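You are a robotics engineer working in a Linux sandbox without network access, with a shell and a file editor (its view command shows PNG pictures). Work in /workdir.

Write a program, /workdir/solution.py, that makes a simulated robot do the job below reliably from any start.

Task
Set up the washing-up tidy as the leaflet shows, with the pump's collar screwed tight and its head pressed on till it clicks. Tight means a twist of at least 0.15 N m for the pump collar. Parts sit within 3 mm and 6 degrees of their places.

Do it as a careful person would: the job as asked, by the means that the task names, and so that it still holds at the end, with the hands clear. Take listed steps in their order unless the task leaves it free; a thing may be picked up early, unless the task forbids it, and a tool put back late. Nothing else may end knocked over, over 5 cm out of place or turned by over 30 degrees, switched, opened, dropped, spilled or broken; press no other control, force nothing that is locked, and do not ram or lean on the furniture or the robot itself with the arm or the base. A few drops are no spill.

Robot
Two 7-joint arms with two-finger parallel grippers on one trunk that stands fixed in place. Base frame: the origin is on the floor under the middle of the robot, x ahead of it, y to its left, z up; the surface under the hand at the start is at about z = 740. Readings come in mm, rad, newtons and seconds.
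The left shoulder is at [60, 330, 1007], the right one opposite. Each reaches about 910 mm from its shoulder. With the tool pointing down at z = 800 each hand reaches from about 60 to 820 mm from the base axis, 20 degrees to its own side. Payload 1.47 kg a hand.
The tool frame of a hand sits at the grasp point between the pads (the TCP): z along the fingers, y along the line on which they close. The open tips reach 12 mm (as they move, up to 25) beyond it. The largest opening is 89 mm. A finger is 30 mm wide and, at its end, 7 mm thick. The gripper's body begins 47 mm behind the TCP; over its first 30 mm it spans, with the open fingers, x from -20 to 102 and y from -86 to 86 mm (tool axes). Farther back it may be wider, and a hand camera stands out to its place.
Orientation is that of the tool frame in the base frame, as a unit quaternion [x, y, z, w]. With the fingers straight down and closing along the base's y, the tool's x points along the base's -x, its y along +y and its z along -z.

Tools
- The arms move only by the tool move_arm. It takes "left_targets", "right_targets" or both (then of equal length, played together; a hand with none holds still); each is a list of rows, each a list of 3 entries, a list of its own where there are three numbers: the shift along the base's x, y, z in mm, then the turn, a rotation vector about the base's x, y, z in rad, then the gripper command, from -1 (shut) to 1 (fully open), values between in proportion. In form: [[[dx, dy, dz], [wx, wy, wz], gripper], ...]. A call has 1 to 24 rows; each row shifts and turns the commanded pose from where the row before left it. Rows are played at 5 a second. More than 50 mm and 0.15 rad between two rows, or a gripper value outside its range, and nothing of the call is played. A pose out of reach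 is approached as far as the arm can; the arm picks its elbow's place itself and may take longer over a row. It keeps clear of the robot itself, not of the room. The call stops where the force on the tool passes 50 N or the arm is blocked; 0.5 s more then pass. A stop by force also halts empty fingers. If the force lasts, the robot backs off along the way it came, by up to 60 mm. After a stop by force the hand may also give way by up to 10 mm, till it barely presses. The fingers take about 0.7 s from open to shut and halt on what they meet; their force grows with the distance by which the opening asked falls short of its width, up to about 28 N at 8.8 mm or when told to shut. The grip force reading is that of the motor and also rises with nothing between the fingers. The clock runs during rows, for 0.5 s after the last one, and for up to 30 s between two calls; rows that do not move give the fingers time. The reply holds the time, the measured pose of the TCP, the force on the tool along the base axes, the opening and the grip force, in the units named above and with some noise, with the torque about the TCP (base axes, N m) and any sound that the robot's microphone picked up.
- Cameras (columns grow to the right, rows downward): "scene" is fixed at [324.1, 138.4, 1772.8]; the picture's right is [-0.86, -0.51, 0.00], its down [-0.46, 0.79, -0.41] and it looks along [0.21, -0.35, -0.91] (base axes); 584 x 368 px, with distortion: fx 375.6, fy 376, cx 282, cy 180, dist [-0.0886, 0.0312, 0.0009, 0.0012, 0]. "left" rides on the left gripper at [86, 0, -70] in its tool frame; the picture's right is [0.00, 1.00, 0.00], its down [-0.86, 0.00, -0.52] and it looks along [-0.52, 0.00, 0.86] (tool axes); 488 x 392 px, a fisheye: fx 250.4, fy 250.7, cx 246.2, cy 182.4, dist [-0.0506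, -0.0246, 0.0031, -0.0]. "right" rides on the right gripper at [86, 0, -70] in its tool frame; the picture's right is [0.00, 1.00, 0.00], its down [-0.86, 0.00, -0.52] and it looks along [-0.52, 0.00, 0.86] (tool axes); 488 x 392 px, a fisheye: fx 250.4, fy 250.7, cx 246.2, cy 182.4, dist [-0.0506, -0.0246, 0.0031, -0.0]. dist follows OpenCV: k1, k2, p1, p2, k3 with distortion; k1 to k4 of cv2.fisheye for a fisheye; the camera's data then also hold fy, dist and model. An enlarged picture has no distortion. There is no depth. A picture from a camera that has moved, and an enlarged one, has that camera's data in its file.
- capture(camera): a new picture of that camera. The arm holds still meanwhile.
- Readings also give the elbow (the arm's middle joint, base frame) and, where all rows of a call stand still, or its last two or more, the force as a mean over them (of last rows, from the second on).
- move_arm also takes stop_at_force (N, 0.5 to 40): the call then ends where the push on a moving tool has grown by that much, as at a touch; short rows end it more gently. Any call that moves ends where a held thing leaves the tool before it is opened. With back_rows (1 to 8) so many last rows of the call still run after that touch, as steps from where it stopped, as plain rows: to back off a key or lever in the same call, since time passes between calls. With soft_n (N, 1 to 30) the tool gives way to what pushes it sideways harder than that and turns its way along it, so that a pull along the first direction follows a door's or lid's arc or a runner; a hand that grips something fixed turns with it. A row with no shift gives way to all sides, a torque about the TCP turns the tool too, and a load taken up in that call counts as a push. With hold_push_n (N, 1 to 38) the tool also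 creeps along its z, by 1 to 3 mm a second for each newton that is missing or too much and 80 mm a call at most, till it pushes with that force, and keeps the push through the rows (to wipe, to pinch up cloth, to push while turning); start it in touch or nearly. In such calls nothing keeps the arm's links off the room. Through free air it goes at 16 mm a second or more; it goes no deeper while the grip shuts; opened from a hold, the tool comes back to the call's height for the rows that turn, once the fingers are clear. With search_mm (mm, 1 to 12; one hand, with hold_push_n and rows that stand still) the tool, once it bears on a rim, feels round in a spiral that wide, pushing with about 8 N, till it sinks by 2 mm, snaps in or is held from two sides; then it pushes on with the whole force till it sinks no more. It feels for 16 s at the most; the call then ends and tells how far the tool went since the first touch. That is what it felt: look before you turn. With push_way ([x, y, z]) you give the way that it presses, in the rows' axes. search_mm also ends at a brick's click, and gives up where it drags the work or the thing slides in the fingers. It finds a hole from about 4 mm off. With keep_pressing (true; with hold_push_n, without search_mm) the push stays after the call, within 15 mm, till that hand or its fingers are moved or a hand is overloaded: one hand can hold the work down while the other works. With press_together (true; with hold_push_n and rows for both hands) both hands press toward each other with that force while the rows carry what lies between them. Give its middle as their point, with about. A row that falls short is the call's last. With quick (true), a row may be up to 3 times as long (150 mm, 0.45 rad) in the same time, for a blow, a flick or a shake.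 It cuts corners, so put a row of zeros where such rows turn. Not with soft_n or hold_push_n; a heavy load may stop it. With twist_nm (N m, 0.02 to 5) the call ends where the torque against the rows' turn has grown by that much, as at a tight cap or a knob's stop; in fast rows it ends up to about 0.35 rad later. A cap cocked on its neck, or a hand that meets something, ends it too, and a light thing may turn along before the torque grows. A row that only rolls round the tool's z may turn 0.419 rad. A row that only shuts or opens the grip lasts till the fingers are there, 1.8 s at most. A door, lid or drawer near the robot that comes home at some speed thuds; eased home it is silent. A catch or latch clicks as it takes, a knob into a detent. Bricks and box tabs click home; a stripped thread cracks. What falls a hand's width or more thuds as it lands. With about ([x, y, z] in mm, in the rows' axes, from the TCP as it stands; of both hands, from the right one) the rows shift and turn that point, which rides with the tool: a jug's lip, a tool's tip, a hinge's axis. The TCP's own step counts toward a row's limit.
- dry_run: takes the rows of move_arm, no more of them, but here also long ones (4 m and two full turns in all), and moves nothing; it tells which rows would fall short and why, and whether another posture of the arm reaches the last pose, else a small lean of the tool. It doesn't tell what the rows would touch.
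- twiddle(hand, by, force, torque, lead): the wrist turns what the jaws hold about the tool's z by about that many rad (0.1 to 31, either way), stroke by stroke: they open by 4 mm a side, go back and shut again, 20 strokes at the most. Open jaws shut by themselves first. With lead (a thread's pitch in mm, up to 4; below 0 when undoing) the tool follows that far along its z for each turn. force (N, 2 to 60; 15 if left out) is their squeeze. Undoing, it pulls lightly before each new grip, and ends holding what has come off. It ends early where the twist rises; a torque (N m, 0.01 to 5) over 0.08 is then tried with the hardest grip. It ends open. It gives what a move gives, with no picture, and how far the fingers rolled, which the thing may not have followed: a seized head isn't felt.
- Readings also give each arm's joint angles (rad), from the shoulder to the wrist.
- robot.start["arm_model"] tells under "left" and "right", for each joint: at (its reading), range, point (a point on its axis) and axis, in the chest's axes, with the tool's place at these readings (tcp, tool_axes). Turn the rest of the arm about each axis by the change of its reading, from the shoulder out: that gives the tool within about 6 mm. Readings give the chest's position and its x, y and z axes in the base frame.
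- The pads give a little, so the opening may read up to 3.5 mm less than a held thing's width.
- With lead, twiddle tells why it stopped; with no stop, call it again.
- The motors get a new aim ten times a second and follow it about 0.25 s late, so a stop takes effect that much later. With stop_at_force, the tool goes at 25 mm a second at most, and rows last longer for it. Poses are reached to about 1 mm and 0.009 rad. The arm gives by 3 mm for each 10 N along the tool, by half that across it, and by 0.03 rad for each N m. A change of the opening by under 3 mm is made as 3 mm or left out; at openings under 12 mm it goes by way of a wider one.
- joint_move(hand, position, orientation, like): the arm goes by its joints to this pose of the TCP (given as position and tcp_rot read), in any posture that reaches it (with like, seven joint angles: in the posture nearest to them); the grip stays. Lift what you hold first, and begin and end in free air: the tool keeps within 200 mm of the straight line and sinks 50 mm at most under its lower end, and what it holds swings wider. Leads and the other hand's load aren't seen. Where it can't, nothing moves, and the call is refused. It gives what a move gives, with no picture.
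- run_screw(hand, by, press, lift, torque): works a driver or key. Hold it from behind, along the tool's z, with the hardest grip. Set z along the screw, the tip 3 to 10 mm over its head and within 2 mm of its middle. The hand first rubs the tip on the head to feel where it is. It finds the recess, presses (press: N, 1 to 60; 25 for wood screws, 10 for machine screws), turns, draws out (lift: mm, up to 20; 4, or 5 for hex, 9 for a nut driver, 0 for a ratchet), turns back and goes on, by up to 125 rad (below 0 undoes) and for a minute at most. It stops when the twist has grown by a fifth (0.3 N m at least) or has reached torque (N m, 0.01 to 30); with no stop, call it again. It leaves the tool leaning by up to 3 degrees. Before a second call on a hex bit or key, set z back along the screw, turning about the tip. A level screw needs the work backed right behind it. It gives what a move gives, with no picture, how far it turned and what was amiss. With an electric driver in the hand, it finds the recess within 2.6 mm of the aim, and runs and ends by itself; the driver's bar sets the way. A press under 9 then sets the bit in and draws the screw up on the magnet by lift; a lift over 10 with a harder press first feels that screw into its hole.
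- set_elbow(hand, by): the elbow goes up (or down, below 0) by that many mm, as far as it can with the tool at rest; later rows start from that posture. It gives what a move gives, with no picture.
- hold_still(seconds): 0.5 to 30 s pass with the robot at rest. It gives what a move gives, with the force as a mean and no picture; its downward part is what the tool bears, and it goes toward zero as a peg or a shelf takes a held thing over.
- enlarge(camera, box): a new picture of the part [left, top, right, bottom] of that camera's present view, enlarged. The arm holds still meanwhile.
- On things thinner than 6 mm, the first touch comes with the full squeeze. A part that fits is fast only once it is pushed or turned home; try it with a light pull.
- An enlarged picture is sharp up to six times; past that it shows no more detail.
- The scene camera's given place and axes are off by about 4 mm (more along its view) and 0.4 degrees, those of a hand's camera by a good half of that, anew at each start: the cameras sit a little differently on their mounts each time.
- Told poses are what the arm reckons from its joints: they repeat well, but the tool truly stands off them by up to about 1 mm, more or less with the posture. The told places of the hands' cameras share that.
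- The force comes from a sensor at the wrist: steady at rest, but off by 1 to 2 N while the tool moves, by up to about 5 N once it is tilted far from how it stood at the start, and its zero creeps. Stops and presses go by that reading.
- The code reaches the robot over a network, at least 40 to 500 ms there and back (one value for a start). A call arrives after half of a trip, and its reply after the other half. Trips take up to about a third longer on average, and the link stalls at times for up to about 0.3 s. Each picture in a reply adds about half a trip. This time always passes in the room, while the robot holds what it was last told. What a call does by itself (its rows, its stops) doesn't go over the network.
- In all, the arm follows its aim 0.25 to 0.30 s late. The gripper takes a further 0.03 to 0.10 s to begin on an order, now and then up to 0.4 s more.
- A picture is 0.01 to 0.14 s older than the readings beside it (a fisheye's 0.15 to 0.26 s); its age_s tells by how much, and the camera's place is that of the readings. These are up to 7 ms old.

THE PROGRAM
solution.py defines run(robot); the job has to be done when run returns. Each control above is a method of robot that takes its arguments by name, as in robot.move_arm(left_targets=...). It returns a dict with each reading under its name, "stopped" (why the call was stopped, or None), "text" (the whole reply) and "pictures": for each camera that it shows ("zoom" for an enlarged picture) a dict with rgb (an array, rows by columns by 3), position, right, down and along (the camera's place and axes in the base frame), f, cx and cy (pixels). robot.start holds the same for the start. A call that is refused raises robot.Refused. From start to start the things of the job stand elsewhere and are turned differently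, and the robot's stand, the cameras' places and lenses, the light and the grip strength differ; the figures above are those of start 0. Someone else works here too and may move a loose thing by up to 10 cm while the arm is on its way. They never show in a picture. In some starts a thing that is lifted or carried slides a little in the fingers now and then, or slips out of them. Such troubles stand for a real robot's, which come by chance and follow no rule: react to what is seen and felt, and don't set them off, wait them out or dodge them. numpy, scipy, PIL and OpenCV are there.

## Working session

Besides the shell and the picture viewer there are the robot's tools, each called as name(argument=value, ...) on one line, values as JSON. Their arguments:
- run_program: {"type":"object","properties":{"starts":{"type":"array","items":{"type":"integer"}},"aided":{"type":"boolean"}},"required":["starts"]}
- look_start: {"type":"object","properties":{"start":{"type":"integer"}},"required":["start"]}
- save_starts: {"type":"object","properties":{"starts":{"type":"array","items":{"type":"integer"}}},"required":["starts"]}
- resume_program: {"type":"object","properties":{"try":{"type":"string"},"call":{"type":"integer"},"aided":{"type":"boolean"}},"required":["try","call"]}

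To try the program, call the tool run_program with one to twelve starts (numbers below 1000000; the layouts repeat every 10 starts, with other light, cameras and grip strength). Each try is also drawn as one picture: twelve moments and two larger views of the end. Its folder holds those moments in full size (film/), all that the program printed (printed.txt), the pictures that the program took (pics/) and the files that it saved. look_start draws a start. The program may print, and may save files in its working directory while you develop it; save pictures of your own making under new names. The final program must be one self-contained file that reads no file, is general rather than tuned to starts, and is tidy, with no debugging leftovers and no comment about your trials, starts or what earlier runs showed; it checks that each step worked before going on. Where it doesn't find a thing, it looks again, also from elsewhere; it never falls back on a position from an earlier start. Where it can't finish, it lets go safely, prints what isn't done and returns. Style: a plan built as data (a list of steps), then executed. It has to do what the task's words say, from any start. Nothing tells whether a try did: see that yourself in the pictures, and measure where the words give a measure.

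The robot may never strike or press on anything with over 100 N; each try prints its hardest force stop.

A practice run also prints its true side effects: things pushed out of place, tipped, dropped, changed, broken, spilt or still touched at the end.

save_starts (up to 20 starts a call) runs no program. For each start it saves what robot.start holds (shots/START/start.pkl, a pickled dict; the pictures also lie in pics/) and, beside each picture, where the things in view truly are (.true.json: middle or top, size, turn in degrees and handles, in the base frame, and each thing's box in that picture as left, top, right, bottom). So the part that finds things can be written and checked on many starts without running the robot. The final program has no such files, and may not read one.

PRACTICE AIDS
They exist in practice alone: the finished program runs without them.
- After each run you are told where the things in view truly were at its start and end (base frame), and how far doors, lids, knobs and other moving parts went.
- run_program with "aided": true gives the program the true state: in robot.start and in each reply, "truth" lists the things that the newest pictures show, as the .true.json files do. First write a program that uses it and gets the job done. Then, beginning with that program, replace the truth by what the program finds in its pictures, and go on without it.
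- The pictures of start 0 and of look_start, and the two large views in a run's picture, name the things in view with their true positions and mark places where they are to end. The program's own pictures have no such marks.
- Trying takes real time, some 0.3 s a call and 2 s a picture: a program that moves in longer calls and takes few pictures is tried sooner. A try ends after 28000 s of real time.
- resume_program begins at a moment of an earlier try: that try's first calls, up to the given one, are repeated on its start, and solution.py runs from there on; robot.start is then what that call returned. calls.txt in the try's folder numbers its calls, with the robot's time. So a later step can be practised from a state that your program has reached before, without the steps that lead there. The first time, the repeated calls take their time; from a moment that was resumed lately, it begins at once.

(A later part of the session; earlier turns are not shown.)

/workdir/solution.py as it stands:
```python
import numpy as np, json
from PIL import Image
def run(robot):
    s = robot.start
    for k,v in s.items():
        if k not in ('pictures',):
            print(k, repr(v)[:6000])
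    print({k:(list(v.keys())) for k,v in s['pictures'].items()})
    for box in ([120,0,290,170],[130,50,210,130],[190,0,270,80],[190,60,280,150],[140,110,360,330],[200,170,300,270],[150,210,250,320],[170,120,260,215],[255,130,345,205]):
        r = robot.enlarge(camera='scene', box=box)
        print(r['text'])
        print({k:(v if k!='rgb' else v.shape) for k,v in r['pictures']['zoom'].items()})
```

View /workdir/runs/002_start0/pics/001_zoom.png

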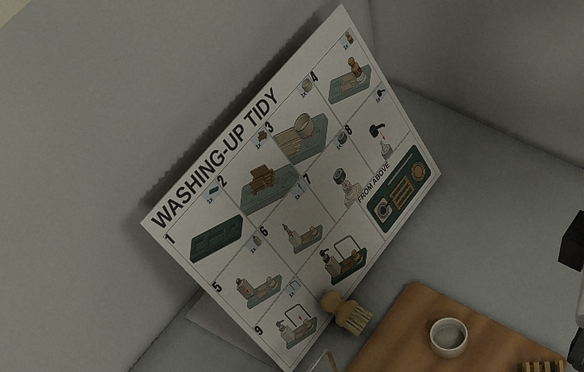

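View /workdir/runs/002_start0/pics/005_zoom.png

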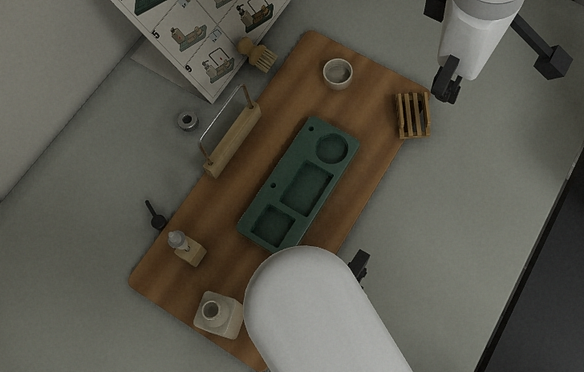

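View /workdir/runs/002_start0/film.png

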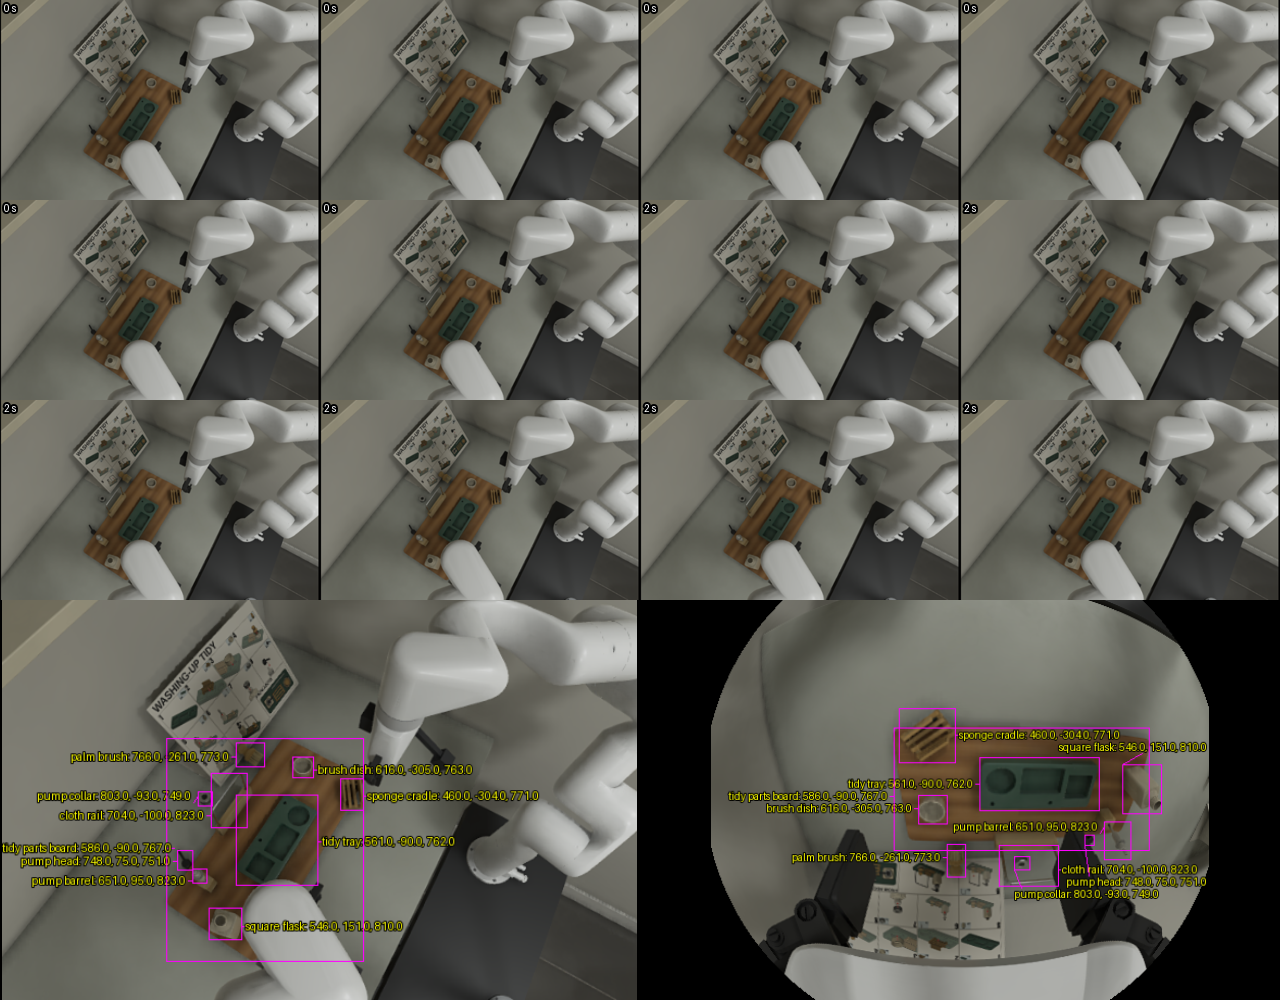

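```bash
cd /workdir; cat > t1.py <<'EOF'
import json, pickle, numpy as np
from PIL import Image
ims=[]
for s in range(10):
    th={}
    for c in ('scene','left','right'):
        for t in json.load(open(f'shots/{s}/pics/000_{c}.true.json'))['things']:
            th[t['name']]=t
    st=pickle.load(open(f'shots/{s}/start.pkl','rb'))
    print('START',s, st['left_position'], st['right_position'], st['chest position'], st['pictures']['scene']['position'], st['pictures']['scene']['rgb'].shape, st['pictures']['left']['rgb'].shape, st['pictures']['left']['f'],st['pictures']['scene']['f'])
    for n,t in th.items():
        print('   ',n,{k:v for k,v in t.items() if k not in('name','box')})
    ims.append(st['pictures'])
def mont(lst,cols,name):
    h=max(i.shape[0] for i in lst); w=max(i.shape[1] for i in lst)
    rows=(len(lst)+cols-1)//cols
    M=np.zeros((rows*h,cols*w,3),np.uint8)
    for k,i in enumerate(lst):
        M[k//cols*h:k//cols*h+i.shape[0],k%cols*w:k%cols*w+i.shape[1]]=i
    Image.fromarray(M).save(name)
mont([p['scene']['rgb'] for p in ims],3,'pics/scenes.png')
mont([p['right']['rgb'] for p in ims],4,'pics/rights.png')
mont([p['left']['rgb'] for p in ims],4,'pics/lefts.png')
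EOF
python3 t1.py
```

```text
START 0 [374.7, 114.5, 1103.3] [394.1, -242.2, 1112.2] [-0.1, -0.1, 1006.9] [ 324.1  138.4 1772.8] (368, 584, 3) (392, 488, 3) 250.4 375.6
    sponge cradle {'centre': [460.0, -304.0, 771.0], 'size': [82.0, 54.0, 42.0], 'yaw': 124.0, 'tilt': 0, 'foot_top_z': [750.0, 792.0]}
    brush dish {'centre': [616.0, -305.0, 763.0], 'size': [54.0, 54.0, 26.0], 'yaw': -90.0, 'tilt': 0, 'foot_top_z': [750.0, 776.0]}
    palm brush {'centre': [766.0, -261.0, 773.0], 'size': [42.0, 42.0, 72.0], 'yaw': -93.0, 'tilt': 67, 'foot_top_z': [736.0, 810.0]}
    square flask {'centre': [546.0, 151.0, 810.0], 'size': [52.0, 52.0, 120.0], 'yaw': -166.0, 'tilt': 0, 'foot_top_z': [750.0, 870.0]}
    pump barrel {'centre': [651.0, 95.0, 823.0], 'size': [26.0, 26.0, 139.0], 'yaw': -90.0, 'tilt': 0, 'foot_top_z': [754.0, 893.0]}
    cloth rail {'centre': [704.0, -100.0, 823.0], 'size': [128.0, 6.0, 139.0], 'yaw': -90.0, 'tilt': 0, 'foot_top_z': [754.0, 893.0]}
    pump collar {'centre': [803.0, -93.0, 749.0], 'size': [36.0, 36.0, 18.0], 'yaw': -58.0, 'tilt': 0, 'foot_top_z': [740.0, 758.0]}
    pump head {'centre': [748.0, 75.0, 751.0], 'size': [59.0, 24.0, 22.0], 'yaw': -24.0, 'tilt': 0, 'foot_top_z': [740.0, 762.0]}
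    tidy tray {'centre': [561.0, -90.0, 762.0], 'size': [240.0, 104.0, 24.0], 'yaw': -90.0, 'tilt': 0, 'foot_top_z': [750.0, 774.0]}
    tidy parts board {'centre': [586.0, -90.0, 767.0], 'size': [560.0, 270.0, 54.0], 'yaw': -90.0, 'tilt': 0, 'foot_top_z': [740.0, 794.0]}
START 1 [433.1, 163.4, 1058.7] [348.3, -179.0, 1114.0] [-0.0, 0.1, 1006.9] [ 289.1 -350.6 1778.8] (368, 584, 3) (392, 488, 3) 250.4 367.5
    sponge cradle {'centre': [492.0, -235.0, 771.0], 'size': [82.0, 54.0, 42.0], 'yaw': 97.0, 'tilt': 0, 'foot_top_z': [750.0, 792.0]}
    brush dish {'centre': [616.0, -205.0, 763.0], 'size': [54.0, 54.0, 26.0], 'yaw': -90.0, 'tilt': 0, 'foot_top_z': [750.0, 776.0]}
    palm brush {'centre': [698.0, -176.0, 786.0], 'size': [42.0, 42.0, 72.0], 'yaw': -84.0, 'tilt': 0, 'foot_top_z': [750.0, 822.0]}
    square flask {'centre': [585.0, 205.0, 810.0], 'size': [52.0, 52.0, 120.0], 'yaw': -5.0, 'tilt': 0, 'foot_top_z': [750.0, 870.0]}
    pump barrel {'centre': [651.0, 195.0, 823.0], 'size': [26.0, 26.0, 139.0], 'yaw': -90.0, 'tilt': 0, 'foot_top_z': [754.0, 893.0]}
    cloth rail {'centre': [704.0, 0.0, 823.0], 'size': [128.0, 6.0, 139.0], 'yaw': -90.0, 'tilt': 0, 'foot_top_z': [754.0, 893.0]}
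    pump collar {'centre': [742.0, 175.0, 749.0], 'size': [36.0, 36.0, 18.0], 'yaw': 40.0, 'tilt': 0, 'foot_top_z': [740.0, 758.0]}
    pump head {'centre': [672.0, 29.0, 761.0], 'size': [59.0, 24.0, 22.0], 'yaw': 88.0, 'tilt': 0, 'foot_top_z': [750.0, 772.0]}
    tidy tray {'centre': [561.0, 10.0, 762.0], 'size': [240.0, 104.0, 24.0], 'yaw': -90.0, 'tilt': 0, 'foot_top_z': [750.0, 774.0]}
    tidy parts board {'centre': [586.0, 10.0, 767.0], 'size': [560.0, 270.0, 54.0], 'yaw': -90.0, 'tilt': 0, 'foot_top_z': [740.0, 794.0]}
START 2 [389.4, 45.0, 1098.6] [424.9, -323.5, 1034.4] [-0.1, 0.0, 1007.0] [ 227.6   75.2 1858.5] (368, 584, 3) (392, 488, 3) 250.4 470.0
    sponge cradle {'centre': [466.0, -341.0, 771.0], 'size': [82.0, 54.0, 42.0], 'yaw': -111.0, 'tilt': 0, 'foot_top_z': [750.0, 792.0]}
    brush dish {'centre': [601.0, -260.0, 763.0], 'size': [54.0, 54.0, 26.0], 'yaw': 168.0, 'tilt': 0, 'foot_top_z': [750.0, 776.0]}
    palm brush {'centre': [768.0, -261.0, 779.0], 'size': [42.0, 42.0, 72.0], 'yaw': -13.0, 'tilt': 50, 'foot_top_z': [736.0, 822.0]}
    square flask {'centre': [561.0, 264.0, 766.0], 'size': [52.0, 52.0, 120.0], 'yaw': -159.0, 'tilt': 90, 'foot_top_z': [740.0, 792.0]}
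    pump barrel {'centre': [651.0, 95.0, 823.0], 'size': [26.0, 26.0, 139.0], 'yaw': -90.0, 'tilt': 0, 'foot_top_z': [754.0, 893.0]}
    cloth rail {'centre': [704.0, -100.0, 823.0], 'size': [128.0, 6.0, 139.0], 'yaw': -90.0, 'tilt': 0, 'foot_top_z': [754.0, 893.0]}
    pump collar {'centre': [688.0, -201.0, 759.0], 'size': [36.0, 36.0, 18.0], 'yaw': 108.0, 'tilt': 0, 'foot_top_z': [750.0, 768.0]}
    pump head {'centre': [666.0, -62.0, 761.0], 'size': [59.0, 24.0, 22.0], 'yaw': -90.0, 'tilt': 0, 'foot_top_z': [750.0, 772.0]}
    tidy tray {'centre': [561.0, -90.0, 762.0], 'size': [240.0, 104.0, 24.0], 'yaw': -90.0, 'tilt': 0, 'foot_top_z': [750.0, 774.0]}
    tidy parts board {'centre': [586.0, -90.0, 767.0], 'size': [560.0, 270.0, 54.0], 'yaw': -90.0, 'tilt': 0, 'foot_top_z': [740.0, 794.0]}
START 3 [362.2, 149.4, 1109.0] [422.8, -189.1, 1048.9] [-0.0, 0.0, 1006.9] [ 225.3  550.6 1449.6] (368, 584, 3) (392, 488, 3) 250.4 470.0
    sponge cradle {'centre': [427.0, -84.0, 766.0], 'size': [82.0, 54.0, 42.0], 'yaw': -132.0, 'tilt': 8, 'foot_top_z': [740.0, 793.0]}
    brush dish {'centre': [643.0, -241.0, 763.0], 'size': [54.0, 54.0, 26.0], 'yaw': 75.0, 'tilt': 0, 'foot_top_z': [750.0, 776.0]}
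    palm brush {'centre': [716.0, -176.0, 786.0], 'size': [42.0, 42.0, 72.0], 'yaw': -117.0, 'tilt': 0, 'foot_top_z': [750.0, 822.0]}
    square flask {'centre': [541.0, 160.0, 810.0], 'size': [52.0, 52.0, 120.0], 'yaw': -84.0, 'tilt': 0, 'foot_top_z': [750.0, 870.0]}
    pump barrel {'centre': [651.0, 145.0, 823.0], 'size': [26.0, 26.0, 139.0], 'yaw': -90.0, 'tilt': 0, 'foot_top_z': [754.0, 893.0]}
    cloth rail {'centre': [704.0, -50.0, 823.0], 'size': [128.0, 6.0, 139.0], 'yaw': -90.0, 'tilt': 0, 'foot_top_z': [754.0, 893.0]}
    pump collar {'centre': [709.0, 119.0, 759.0], 'size': [36.0, 36.0, 18.0], 'yaw': 129.0, 'tilt': 0, 'foot_top_z': [750.0, 768.0]}
    pump head {'centre': [793.0, 23.0, 751.0], 'size': [59.0, 24.0, 22.0], 'yaw': -173.0, 'tilt': 0, 'foot_top_z': [740.0, 762.0]}
    tidy tray {'centre': [561.0, -40.0, 762.0], 'size': [240.0, 104.0, 24.0], 'yaw': -90.0, 'tilt': 0, 'foot_top_z': [750.0, 774.0]}
    tidy parts board {'centre': [586.0, -40.0, 767.0], 'size': [560.0, 270.0, 54.0], 'yaw': -90.0, 'tilt': 0, 'foot_top_z': [740.0, 794.0]}
START 4 [422.3, 188.8, 1081.7] [367.1, -137.0, 1089.0] [0.0, 0.1, 1006.9] [ 353.2  -67.4 1811.1] (368, 584, 3) (392, 488, 3) 250.4 467.6
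    sponge cradle {'centre': [538.0, -250.0, 771.0], 'size': [82.0, 54.0, 42.0], 'yaw': -18.0, 'tilt': 0, 'foot_top_z': [750.0, 792.0]}
    brush dish {'centre': [773.0, 35.0, 753.0], 'size': [54.0, 54.0, 26.0], 'yaw': 82.0, 'tilt': 0, 'foot_top_z': [740.0, 766.0]}
    palm brush {'centre': [645.0, -180.0, 786.0], 'size': [42.0, 42.0, 72.0], 'yaw': -32.0, 'tilt': 0, 'foot_top_z': [750.0, 822.0]}
    square flask {'centre': [575.0, 270.0, 810.0], 'size': [52.0, 52.0, 120.0], 'yaw': -65.0, 'tilt': 0, 'foot_top_z': [750.0, 870.0]}
    pump barrel {'centre': [651.0, 195.0, 823.0], 'size': [26.0, 26.0, 139.0], 'yaw': -90.0, 'tilt': 0, 'foot_top_z': [754.0, 893.0]}
    cloth rail {'centre': [704.0, 0.0, 823.0], 'size': [128.0, 6.0, 139.0], 'yaw': -90.0, 'tilt': 0, 'foot_top_z': [754.0, 893.0]}
    pump collar {'centre': [736.0, 138.0, 754.0], 'size': [36.0, 36.0, 18.0], 'yaw': -104.0, 'tilt': 19, 'foot_top_z': [739.0, 770.0]}
    pump head {'centre': [657.0, 104.0, 761.0], 'size': [59.0, 24.0, 22.0], 'yaw': -4.0, 'tilt': 0, 'foot_top_z': [750.0, 772.0]}
    tidy tray {'centre': [561.0, 10.0, 762.0], 'size': [240.0, 104.0, 24.0], 'yaw': -90.0, 'tilt': 0, 'foot_top_z': [750.0, 774.0]}
    tidy parts board {'centre': [586.0, 10.0, 767.0], 'size': [560.0, 270.0, 54.0], 'yaw': -90.0, 'tilt': 0, 'foot_top_z': [740.0, 794.0]}
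START 5 [377.4, 105.6, 1110.6] [351.6, -172.0, 1108.1] [0.1, 0.1, 1007.0] [ 385.4  -41.7 1755.1] (368, 584, 3) (392, 488, 3) 250.4 265.1
    sponge cradle {'centre': [481.0, -46.0, 767.0], 'size': [82.0, 54.0, 42.0], 'yaw': -85.0, 'tilt': 12, 'foot_top_z': [740.0, 794.0]}
    brush dish {'centre': [666.0, -305.0, 763.0], 'size': [54.0, 54.0, 26.0], 'yaw': -90.0, 'tilt': 0, 'foot_top_z': [750.0, 776.0]}
    palm brush {'centre': [745.0, -281.0, 786.0], 'size': [42.0, 42.0, 72.0], 'yaw': -127.0, 'tilt': 0, 'foot_top_z': [750.0, 822.0]}
    square flask {'centre': [638.0, 88.0, 810.0], 'size': [52.0, 52.0, 120.0], 'yaw': 23.0, 'tilt': 0, 'foot_top_z': [750.0, 870.0]}
    pump barrel {'centre': [701.0, 95.0, 823.0], 'size': [26.0, 26.0, 139.0], 'yaw': -90.0, 'tilt': 0, 'foot_top_z': [754.0, 893.0]}
    cloth rail {'centre': [754.0, -100.0, 823.0], 'size': [128.0, 6.0, 139.0], 'yaw': -90.0, 'tilt': 0, 'foot_top_z': [754.0, 893.0]}
    pump collar {'centre': [711.0, -160.0, 759.0], 'size': [36.0, 36.0, 18.0], 'yaw': -88.0, 'tilt': 0, 'foot_top_z': [750.0, 768.0]}
    pump head {'centre': [876.0, -22.0, 751.0], 'size': [59.0, 24.0, 22.0], 'yaw': -7.0, 'tilt': 0, 'foot_top_z': [740.0, 762.0]}
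    tidy tray {'centre': [611.0, -90.0, 762.0], 'size': [240.0, 104.0, 24.0], 'yaw': -90.0, 'tilt': 0, 'foot_top_z': [750.0, 774.0]}
START 6 [382.1, 260.8, 1110.5] [448.6, -114.5, 1013.9] [-0.1, 0.0, 1007.0] [ 247.3  141.4 1783.8] (368, 584, 3) (392, 488, 3) 250.4 470.0
    sponge cradle {'centre': [479.0, -146.0, 771.0], 'size': [82.0, 54.0, 42.0], 'yaw': -129.0, 'tilt': 0, 'foot_top_z': [750.0, 792.0]}
    brush dish {'centre': [616.0, -155.0, 763.0], 'size': [54.0, 54.0, 26.0], 'yaw': -90.0, 'tilt': 0, 'foot_top_z': [750.0, 776.0]}
    palm brush {'centre': [689.0, -70.0, 786.0], 'size': [42.0, 42.0, 72.0], 'yaw': -99.0, 'tilt': 0, 'foot_top_z': [750.0, 822.0]}
    square flask {'centre': [569.0, 290.0, 810.0], 'size': [52.0, 52.0, 120.0], 'yaw': -85.0, 'tilt': 0, 'foot_top_z': [750.0, 870.0]}
    pump barrel {'centre': [651.0, 245.0, 823.0], 'size': [26.0, 26.0, 139.0], 'yaw': -90.0, 'tilt': 0, 'foot_top_z': [754.0, 893.0]}
    cloth rail {'centre': [704.0, 50.0, 823.0], 'size': [128.0, 6.0, 139.0], 'yaw': -90.0, 'tilt': 0, 'foot_top_z': [754.0, 893.0]}
    pump collar {'centre': [707.0, 265.0, 759.0], 'size': [36.0, 36.0, 18.0], 'yaw': 93.0, 'tilt': 0, 'foot_top_z': [750.0, 768.0]}
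    pump head {'centre': [789.0, 45.0, 751.0], 'size': [59.0, 24.0, 22.0], 'yaw': 120.0, 'tilt': 0, 'foot_top_z': [740.0, 762.0]}
    tidy tray {'centre': [561.0, 60.0, 762.0], 'size': [240.0, 104.0, 24.0], 'yaw': -90.0, 'tilt': 0, 'foot_top_z': [750.0, 774.0]}
    tidy parts board {'centre': [586.0, 60.0, 767.0], 'size': [560.0, 270.0, 54.0], 'yaw': -90.0, 'tilt': 0, 'foot_top_z': [740.0, 794.0]}
START 7 [443.4, 133.5, 1055.2] [416.6, -200.2, 1023.3] [-0.0, 0.0, 1007.1] [ 195.6 -217.7 1836. ] (368, 584, 3) (392, 488, 3) 250.4 382.5
    sponge cradle {'centre': [424.0, -158.0, 766.0], 'size': [82.0, 54.0, 42.0], 'yaw': -159.0, 'tilt': 8, 'foot_top_z': [740.0, 793.0]}
    brush dish {'centre': [616.0, -255.0, 763.0], 'size': [54.0, 54.0, 26.0], 'yaw': -90.0, 'tilt': 0, 'foot_top_z': [750.0, 776.0]}
    palm brush {'centre': [680.0, -238.0, 786.0], 'size': [42.0, 42.0, 72.0], 'yaw': -85.0, 'tilt': 0, 'foot_top_z': [750.0, 822.0]}
    square flask {'centre': [625.0, 314.0, 766.0], 'size': [52.0, 52.0, 120.0], 'yaw': 121.0, 'tilt': 90, 'foot_top_z': [740.0, 792.0]}
    pump barrel {'centre': [651.0, 145.0, 823.0], 'size': [26.0, 26.0, 139.0], 'yaw': -90.0, 'tilt': 0, 'foot_top_z': [754.0, 893.0]}
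    cloth rail {'centre': [704.0, -50.0, 823.0], 'size': [128.0, 6.0, 139.0], 'yaw': -90.0, 'tilt': 0, 'foot_top_z': [754.0, 893.0]}
    pump collar {'centre': [789.0, 20.0, 749.0], 'size': [36.0, 36.0, 18.0], 'yaw': -152.0, 'tilt': 0, 'foot_top_z': [740.0, 758.0]}
    pump head {'centre': [715.0, 156.0, 761.0], 'size': [59.0, 24.0, 22.0], 'yaw': -70.0, 'tilt': 0, 'foot_top_z': [750.0, 772.0]}
    tidy tray {'centre': [561.0, -40.0, 762.0], 'size': [240.0, 104.0, 24.0], 'yaw': -90.0, 'tilt': 0, 'foot_top_z': [750.0, 774.0]}
    tidy parts board {'centre': [586.0, -40.0, 767.0], 'size': [560.0, 270.0, 54.0], 'yaw': -90.0, 'tilt': 0, 'foot_top_z': [740.0, 794.0]}
START 8 [504.9, 591.6, 1019.9] [395.7, -240.1, 1040.9] [-0.1, 0.1, 1007.1] [ -32.1  940.3 1130.3] (368, 584, 3) (392, 488, 3) 250.4 470.0
    sponge cradle {'centre': [489.0, -425.0, 766.0], 'size': [82.0, 54.0, 42.0], 'yaw': -47.0, 'tilt': 8, 'foot_top_z': [740.0, 793.0]}
    brush dish {'centre': [718.0, -357.0, 763.0], 'size': [54.0, 54.0, 26.0], 'yaw': 129.0, 'tilt': 0, 'foot_top_z': [750.0, 776.0]}
    palm brush {'centre': [765.0, -246.0, 778.0], 'size': [42.0, 42.0, 72.0], 'yaw': -94.0, 'tilt': 55, 'foot_top_z': [736.0, 819.0]}
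    square flask {'centre': [576.0, 22.0, 810.0], 'size': [52.0, 52.0, 120.0], 'yaw': -85.0, 'tilt': 0, 'foot_top_z': [750.0, 870.0]}
    pump barrel {'centre': [651.0, 45.0, 823.0], 'size': [26.0, 26.0, 139.0], 'yaw': -90.0, 'tilt': 0, 'foot_top_z': [754.0, 893.0]}
    cloth rail {'centre': [704.0, -150.0, 823.0], 'size': [128.0, 6.0, 139.0], 'yaw': -90.0, 'tilt': 0, 'foot_top_z': [754.0, 893.0]}
    pump collar {'centre': [746.0, 65.0, 749.0], 'size': [36.0, 36.0, 18.0], 'yaw': -171.0, 'tilt': 0, 'foot_top_z': [740.0, 758.0]}
    pump head {'centre': [663.0, -200.0, 761.0], 'size': [59.0, 24.0, 22.0], 'yaw': 109.0, 'tilt': 0, 'foot_top_z': [750.0, 772.0]}
    red tape gun {'centre': [390.0, 594.0, 769.0], 'size': [307.0, 125.0, 58.0], 'yaw': 10.0, 'tilt': 0, 'foot_top_z': [740.0, 798.0], 'handles': [[301.0, 561.0, 769.0]]}
    tidy tray {'centre': [561.0, -140.0, 762.0], 'size': [240.0, 104.0, 24.0], 'yaw': -90.0, 'tilt': 0, 'foot_top_z': [750.0, 774.0]}
    brown carton right top flap {'centre': [448.0, 815.0, 744.0], 'handles': [[478.0, 815.0, 744.0]], 'moves': 'turns', 'axis': [0.0, -1.0, 0.03], 'pivot': [410.0, 815.0, 744.0], 'now': -0.0, 'shut_open': [90.0, 0.0]}
    tidy parts board {'centre': [586.0, -140.0, 767.0], 'size': [560.0, 270.0, 54.0], 'yaw': -90.0, 'tilt': 0, 'foot_top_z': [740.0, 794.0]}
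    brown carton back top flap {'centre': [452.0, 845.0, 751.0], 'handles': [[482.0, 845.0, 751.0]], 'moves': 'turns', 'axis': [0.0, 1.0, 0.0], 'pivot': [414.0, 845.0, 751.0], 'now': 0.0, 'shut_open': [90.0, 0.0]}
    brown carton right wall {'centre': [366.0, 815.0, 744.0], 'moves': 'turns', 'axis': [-1.0, 0.0, 0.0], 'pivot': [366.0, 890.0, 743.0], 'now': 2.0, 'shut_open': [90.0, 0.0]}
    brown carton back wall {'centre': [366.0, 845.0, 751.0], 'moves': 'turns', 'axis': [-1.0, 0.0, 0.0], 'pivot': [366.0, 740.0, 749.0], 'now': 178.0, 'shut_open': [90.0, 0.0]}
    carton leaflet {'centre': [754.0, 860.0, 873.0], 'size': [420.0, 193.0, 265.0], 'yaw': -90.0, 'tilt': 0, 'foot_top_z': [740.0, 1005.0]}
START 9 [327.3, 628.4, 1107.8] [426.2, -179.2, 1008.8] [-0.1, 0.1, 1007.0] [ -25.5    9.5 1500.1] (368, 584, 3) (392, 488, 3) 250.4 279.4
    sponge cradle {'centre': [444.0, 2.0, 770.0], 'size': [82.0, 54.0, 42.0], 'yaw': -113.0, 'tilt': 13, 'foot_top_z': [740.0, 800.0]}
    brush dish {'centre': [616.0, -205.0, 763.0], 'size': [54.0, 54.0, 26.0], 'yaw': -90.0, 'tilt': 0, 'foot_top_z': [750.0, 776.0]}
    palm brush {'centre': [671.0, -140.0, 786.0], 'size': [42.0, 42.0, 72.0], 'yaw': -90.0, 'tilt': 0, 'foot_top_z': [750.0, 822.0]}
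    square flask {'centre': [629.0, 371.0, 766.0], 'size': [52.0, 52.0, 120.0], 'yaw': 75.0, 'tilt': 90, 'foot_top_z': [740.0, 792.0]}
    pump barrel {'centre': [651.0, 195.0, 823.0], 'size': [26.0, 26.0, 139.0], 'yaw': -90.0, 'tilt': 0, 'foot_top_z': [754.0, 893.0]}
    cloth rail {'centre': [704.0, 0.0, 823.0], 'size': [128.0, 6.0, 139.0], 'yaw': -90.0, 'tilt': 0, 'foot_top_z': [754.0, 893.0]}
    pump collar {'centre': [709.0, 212.0, 759.0], 'size': [36.0, 36.0, 18.0], 'yaw': -3.0, 'tilt': 0, 'foot_top_z': [750.0, 768.0]}
    pump head {'centre': [666.0, 38.0, 761.0], 'size': [59.0, 24.0, 22.0], 'yaw': -90.0, 'tilt': 0, 'foot_top_z': [750.0, 772.0]}
    tidy tray {'centre': [561.0, 10.0, 762.0], 'size': [240.0, 104.0, 24.0], 'yaw': -90.0, 'tilt': 0, 'foot_top_z': [750.0, 774.0]}
    tidy parts board {'centre': [586.0, 10.0, 767.0], 'size': [560.0, 270.0, 54.0], 'yaw': -90.0, 'tilt': 0, 'foot_top_z': [740.0, 794.0]}
    red tape gun {'centre': [390.0, 744.0, 769.0], 'size': [307.0, 125.0, 58.0], 'yaw': 10.0, 'tilt': 0, 'foot_top_z': [740.0, 798.0], 'handles': [[301.0, 711.0, 769.0]]}
```

View /workdir/pics/scenes.png

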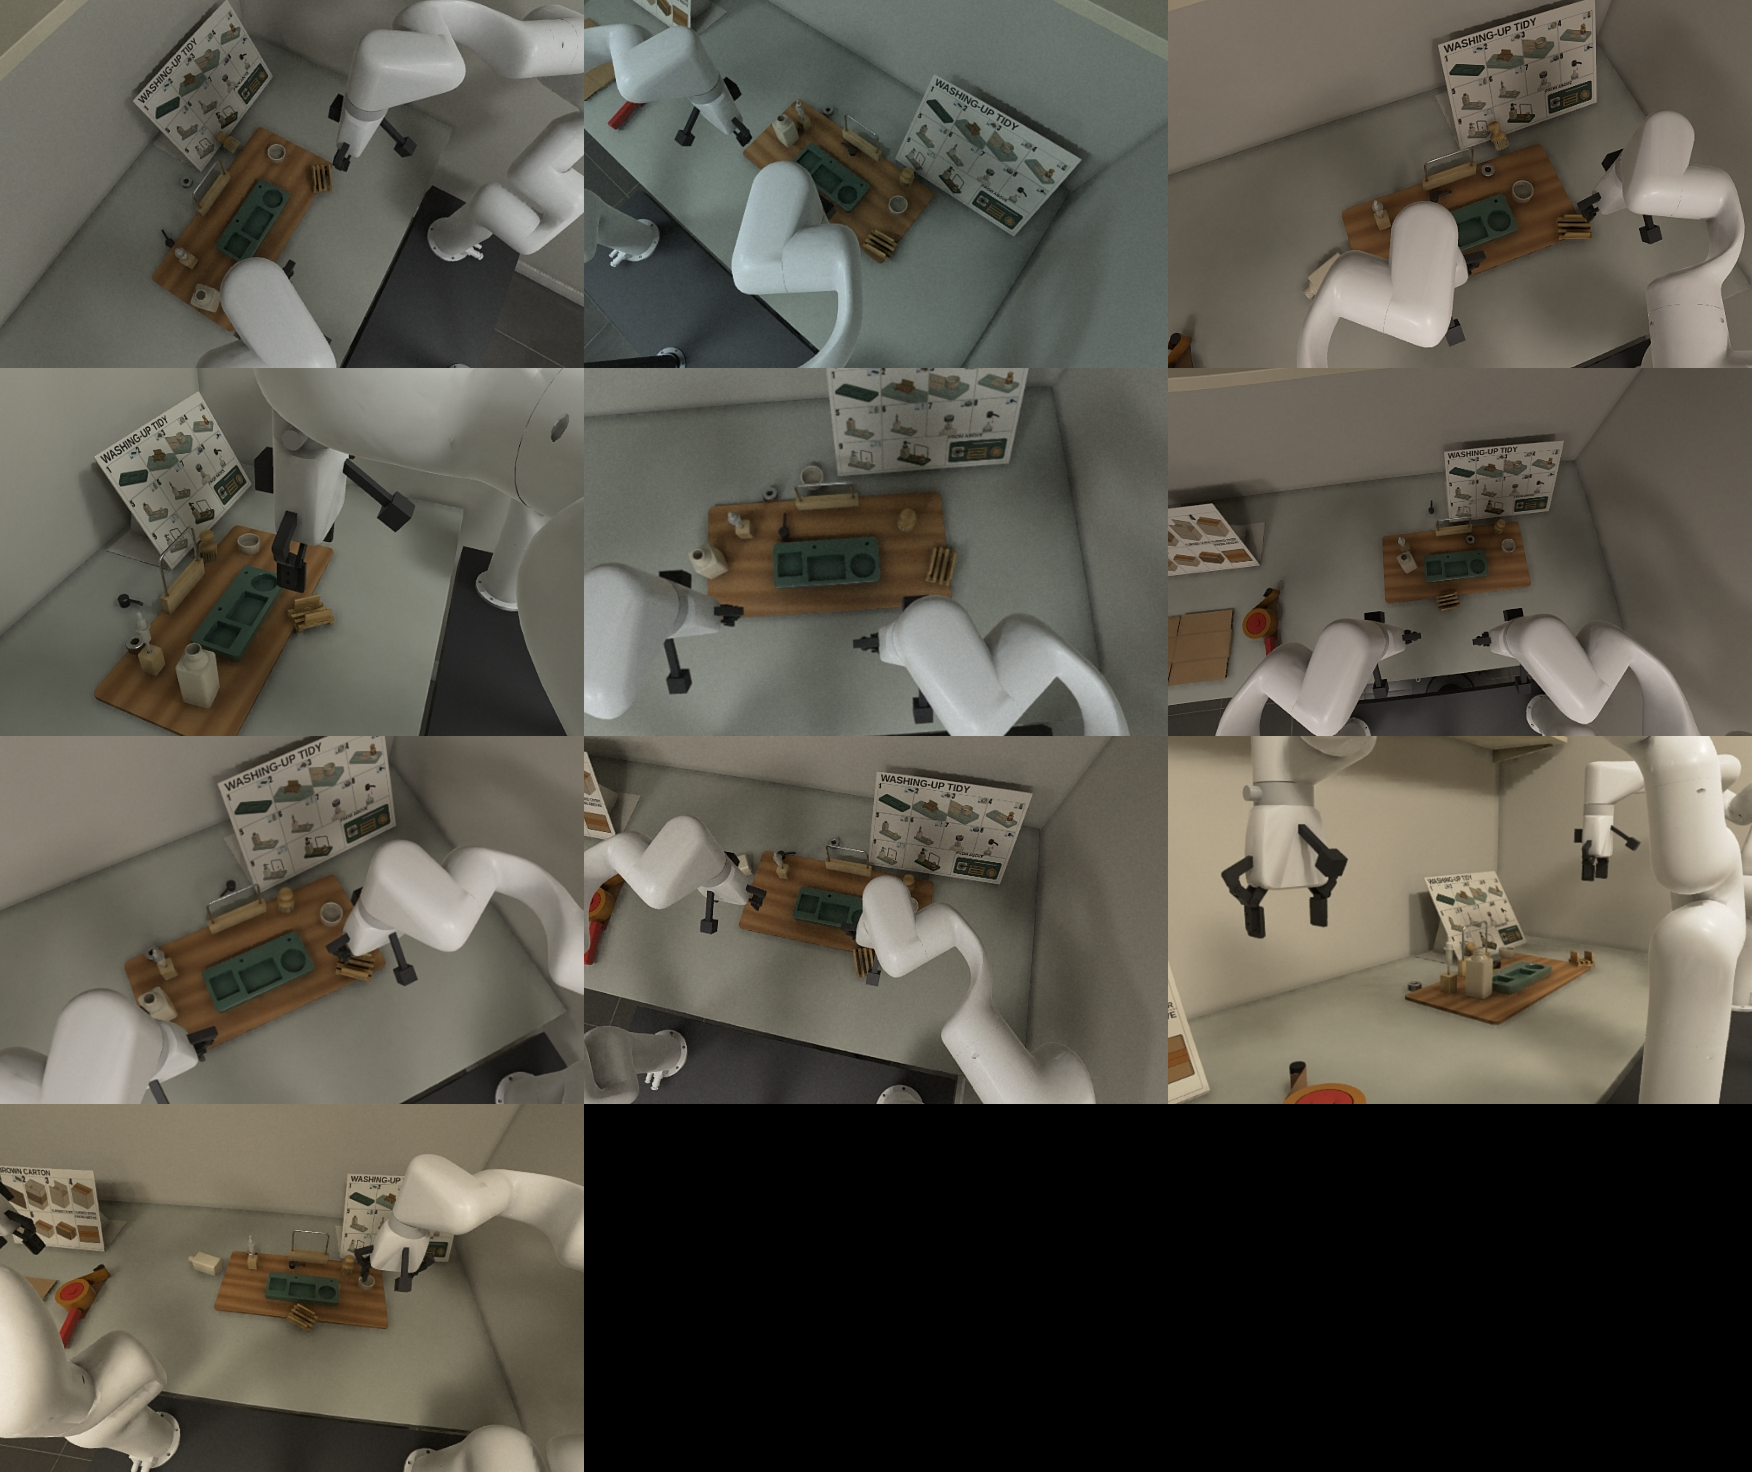

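```bash
cd /workdir; mkdir -p dev; cat > dev/base.py <<'EOF'
import numpy as np, json, pickle
from scipy.spatial.transform import Rotation as Rot
from PIL import Image
DOWN = np.array([[-1.,0,0],[0,1,0],[0,0,-1]])
def Rz(a): return Rot.from_euler('z',a,degrees=True).as_matrix()
def Ry(a): return Rot.from_euler('y',a,degrees=True).as_matrix()
def Rx(a): return Rot.from_euler('x',a,degrees=True).as_matrix()
class B:
    def __init__(s, robot):
        s.r=robot; s.last=robot.start; s.g={'left':1.,'right':1.}
    def pose(s,h):
        return np.array(s.last[h+'_position'],float), Rot.from_quat(s.last[h+'_tcp_rot']).as_matrix()
    def goto(s,h,p,R=None,g=None,step=45,**kw):
        p0,R0=s.pose(h)
        if R is None: R=R0
        if g is not None: s.g[h]=g
        d=np.array(p,float)-p0; w=Rot.from_matrix(R@R0.T).as_rotvec()
        n=int(max(1,np.ceil(np.linalg.norm(d)/step),np.ceil(np.linalg.norm(w)/0.14)))
        rows=[[list(d/n),list(w/n),s.g[h]]]*n
        while rows:
            s.last=s.r.move_arm(**{h+'_targets':rows[:24]},**kw); rows=rows[24:]
            if s.last['stopped']: print('STOP',s.last['stopped']); break
        p1,R1=s.pose(h)
        print('goto',h,np.round(p,1),'err',np.round(p1-p,1),np.round(np.degrees(Rot.from_matrix(R1@R.T).magnitude()),1),s.last[h+'_joint angles'],list(s.last.get('pictures',{})))
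        return s.last
    def look(s,h,target,dist,R):
        cam=np.array([86,0,-70.]); al=np.array([-.5158,0,.8567])
        return s.goto(h,np.array(target)-R@(cam+al*dist),R)
EOF
cat dev/base.py > solution.py; cat >> solution.py <<'EOF'
def run(robot):
    b=B(robot)
    R=Ry(-25)@DOWN
    r=b.look('right',[820,-400,880],330,R)
    print(r['text']); print(r.keys())
    r=robot.capture(camera='right'); print(r['text'], r.keys())
    for y in (40,130,220):
        for x in (70,190,310):
            robot.enlarge(camera='right',box=[x-10,y,x+130,y+112])
EOF
```

```text
(no output)
```

run_program(starts=[1], aided=true)

```text
start 1: the program ran to its end; ended at 6 s after 11 calls; force stops 0; side effects: none; picture: runs/003_start1/film.png
truly, at the start (base frame, mm): sponge cradle middle [492.0, -235.0, 771.0], turned 97.0 degrees; brush dish middle [616.0, -205.0, 763.0], turned -90.0 degrees; palm brush middle [698.0, -176.0, 786.0], turned -84.0 degrees; square flask middle [585.0, 205.0, 810.0], turned -5.0 degrees; pump barrel middle [651.0, 195.0, 823.0], turned -90.0 degrees; cloth rail middle [704.0, 0.0, 823.0], turned -90.0 degrees; pump collar middle [742.0, 175.0, 749.0], turned 40.0 degrees; pump head middle [672.0, 29.0, 761.0], turned 88.0 degrees; tidy tray middle [561.0, 10.0, 762.0], turned -90.0 degrees; tidy parts board middle [586.0, 10.0, 767.0], turned -90.0 degrees
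truly, at the end (base frame, mm): sponge cradle middle [492.0, -235.0, 771.0], turned 97.0 degrees; brush dish middle [616.0, -205.0, 763.0], turned -90.0 degrees; palm brush middle [698.0, -176.0, 786.0], turned -84.0 degrees; square flask middle [585.0, 205.0, 810.0], turned -5.0 degrees; pump barrel middle [651.0, 195.0, 823.0], turned -90.0 degrees; cloth rail middle [704.0, 0.0, 823.0], turned -90.0 degrees; pump collar middle [742.0, 175.0, 749.0], turned 40.0 degrees; pump head middle [672.0, 29.0, 761.0], turned 88.0 degrees; tidy leaflet middle [843.0, -310.0, 873.0], turned -88.0 degrees; tidy tray middle [561.0, 10.0, 762.0], turned -90.0 degrees; tidy parts board middle [586.0, 10.0, 767.0], turned -90.0 degrees
goto right [ 653.8 -400.  1037.2] err [-1.2  0.9  0.8] 0.1 [1.775, -0.351, -1.766, 1.871, -0.442, 0.789, -2.976] []
t: 3.2
left_position: [433.0, 163.3, 1058.8]
left_tcp_rot: [0.0, 1.0, 0.0, 0.0]
left_wrist_force: [-0.1, 0.1, 0.2]
left_torque: [-0.02, -0.01, 0.01]
left_opening: 88.8
left_grasp_force: 0.0
left_joint angles: [0.695, -0.248, -0.241, 2.028, -0.061, 1.354, -2.669]
left_elbow: [51.1, 353.9, 1304.1]
right_position: [652.6, -399.1, 1038.0]
right_tcp_rot: [0.0, 0.976, 0.0, 0.217]
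right_wrist_force: [0.5, -0.9, -0.2]
right_torque: [0.15, 0.03, 0.01]
right_opening: 88.8
right_grasp_force: 0.0
right_joint angles: [1.775, -0.351, -1.766, 1.871, -0.442, 0.789, -2.976]
right_elbow: [132.9, -428.0, 1279.1]
right joints allow a turn about the tool's z of: [6.283, -0.349]
chest position: [-0.0, 0.1, 1006.9]
chest axes: [[1.0, 0.0, 0.0], [0.0, 1.0, 0.0], [0.0, 0.0, 1.0]]
dict_keys(['stopped', 'text', 't', 'left_position', 'left_tcp_rot', 'left_wrist_force', 'left_torque', 'left_opening', 'left_grasp_force', 'left_joint angles', 'left_elbow', 'right_position', 'right_tcp_rot', 'right_wrist_force', 'right_torque', 'right_opening', 'right_grasp_force', 'right_joint angles', 'right_elbow', "right joints allow a turn about the tool's z of", 'chest position', 'chest axes', 'truth', 'pictures'])
taken dict_keys(['stopped', 'text', 'taken', 'truth', 'pictures'])
```

```bash
cd /workdir; cat > dev/mont.py <<'EOF'
import sys, numpy as np
from PIL import Image, ImageDraw
# usage: mont.py out cols scale files...
out,cols,scale=sys.argv[1],int(sys.argv[2]),float(sys.argv[3])
ims=[Image.open(f).convert('RGB') for f in sys.argv[4:]]
ims=[i.resize((int(i.width*scale),int(i.height*scale)),Image.LANCZOS) for i in ims]
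w=max(i.width for i in ims);h=max(i.height for i in ims)
M=Image.new('RGB',(cols*w,((len(ims)+cols-1)//cols)*h))
for k,i in enumerate(ims):
    ImageDraw.Draw(i).text((2,2),sys.argv[4+k].split('/')[-1][:-4],fill=(255,255,0))
    M.paste(i,(k%cols*w,k//cols*h))
M.save(out)
EOF
ls runs/003_start1/pics; python3 dev/mont.py pics/m.png 3 1 runs/003_start1/pics/*zoom.png runs/003_start1/pics/001_right.png; python3 -c "
from PIL import Image
Image.open('/workdir/pics/m.png').rotate(180).save('/workdir/pics/m.png')"
```

```text
000_left.json
000_left.png
000_right.json
000_right.png
000_scene.json
000_scene.png
002_right.json
002_right.png
003_zoom.json
003_zoom.png
004_zoom.json
004_zoom.png
005_zoom.json
005_zoom.png
006_zoom.json
006_zoom.png
007_zoom.json
007_zoom.png
009_zoom.json
009_zoom.png
010_zoom.json
010_zoom.png
011_zoom.json
011_zoom.png
012_zoom.json
012_zoom.pngTraceback (most recent call last):
  File "/workdir/dev/mont.py", line 5, in <module>
    ims=[Image.open(f).convert('RGB') for f in sys.argv[4:]]
         ~~~~~~~~~~^^^
    fp = builtins.open(filename, "rb")
FileNotFoundError: [Errno 2] No such file or directory: 'runs/003_start1/pics/001_right.png'
Traceback (most recent call last):
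  File "<string>", line 3, in <module>
    Image.open('/workdir/pics/m.png').rotate(180).save('/workdir/pics/m.png')
    ~~~~~~~~~~^^^^^^^^^^^^^^^^^^^^^^^
FileNotFoundError: [Errno 2] No such file or directory: '/workdir/pics/m.png'
```

View /workdir/pics/m.png

```text
The path /workdir/pics/m.png does not exist. Please provide a valid path.
```

```bash
cd /workdir; python3 dev/mont.py pics/m.png 3 1 runs/003_start1/pics/*zoom.png runs/003_start1/pics/002_right.png; python3 -c "
from PIL import Image
Image.open('/workdir/pics/m.png').rotate(180).save('/workdir/pics/m.png')"; cat runs/003_start1/pics/00[23]*.json; cat runs/003_start1/calls.txt | cut -c1-200
```

```text
{"position": [544.8, -398.7, 1065.5], "right": [-0.0007, 1.0, 0.0003], "down": [0.5544, 0.0003, 0.8323], "along": [0.8323, 0.0007, -0.5544], "f": 250.4, "cx": 246.2, "cy": 182.4, "fy": 250.7, "dist": [-0.0506, -0.0246, 0.0031, -0.0], "model": "fisheye", "age_s": 0.21}{"position": [544.8, -398.7, 1065.5], "right": [-0.0007, 1.0, 0.0005], "down": [0.5544, -0.0, 0.8323], "along": [0.8323, 0.0008, -0.5544], "f": 452.2, "cx": 572.8, "cy": 490.6, "age_s": 0.199}1 3.2 s move_arm
2 3.6 s capture
3 3.9 s enlarge
4 4.2 s enlarge
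5 4.5 s enlarge
6 4.8 s enlarge
7 5.1 s enlarge
8 5.4 s enlarge
9 5.7 s enlarge
10 6.0 s enlarge
11 6.3 s enlarge
```

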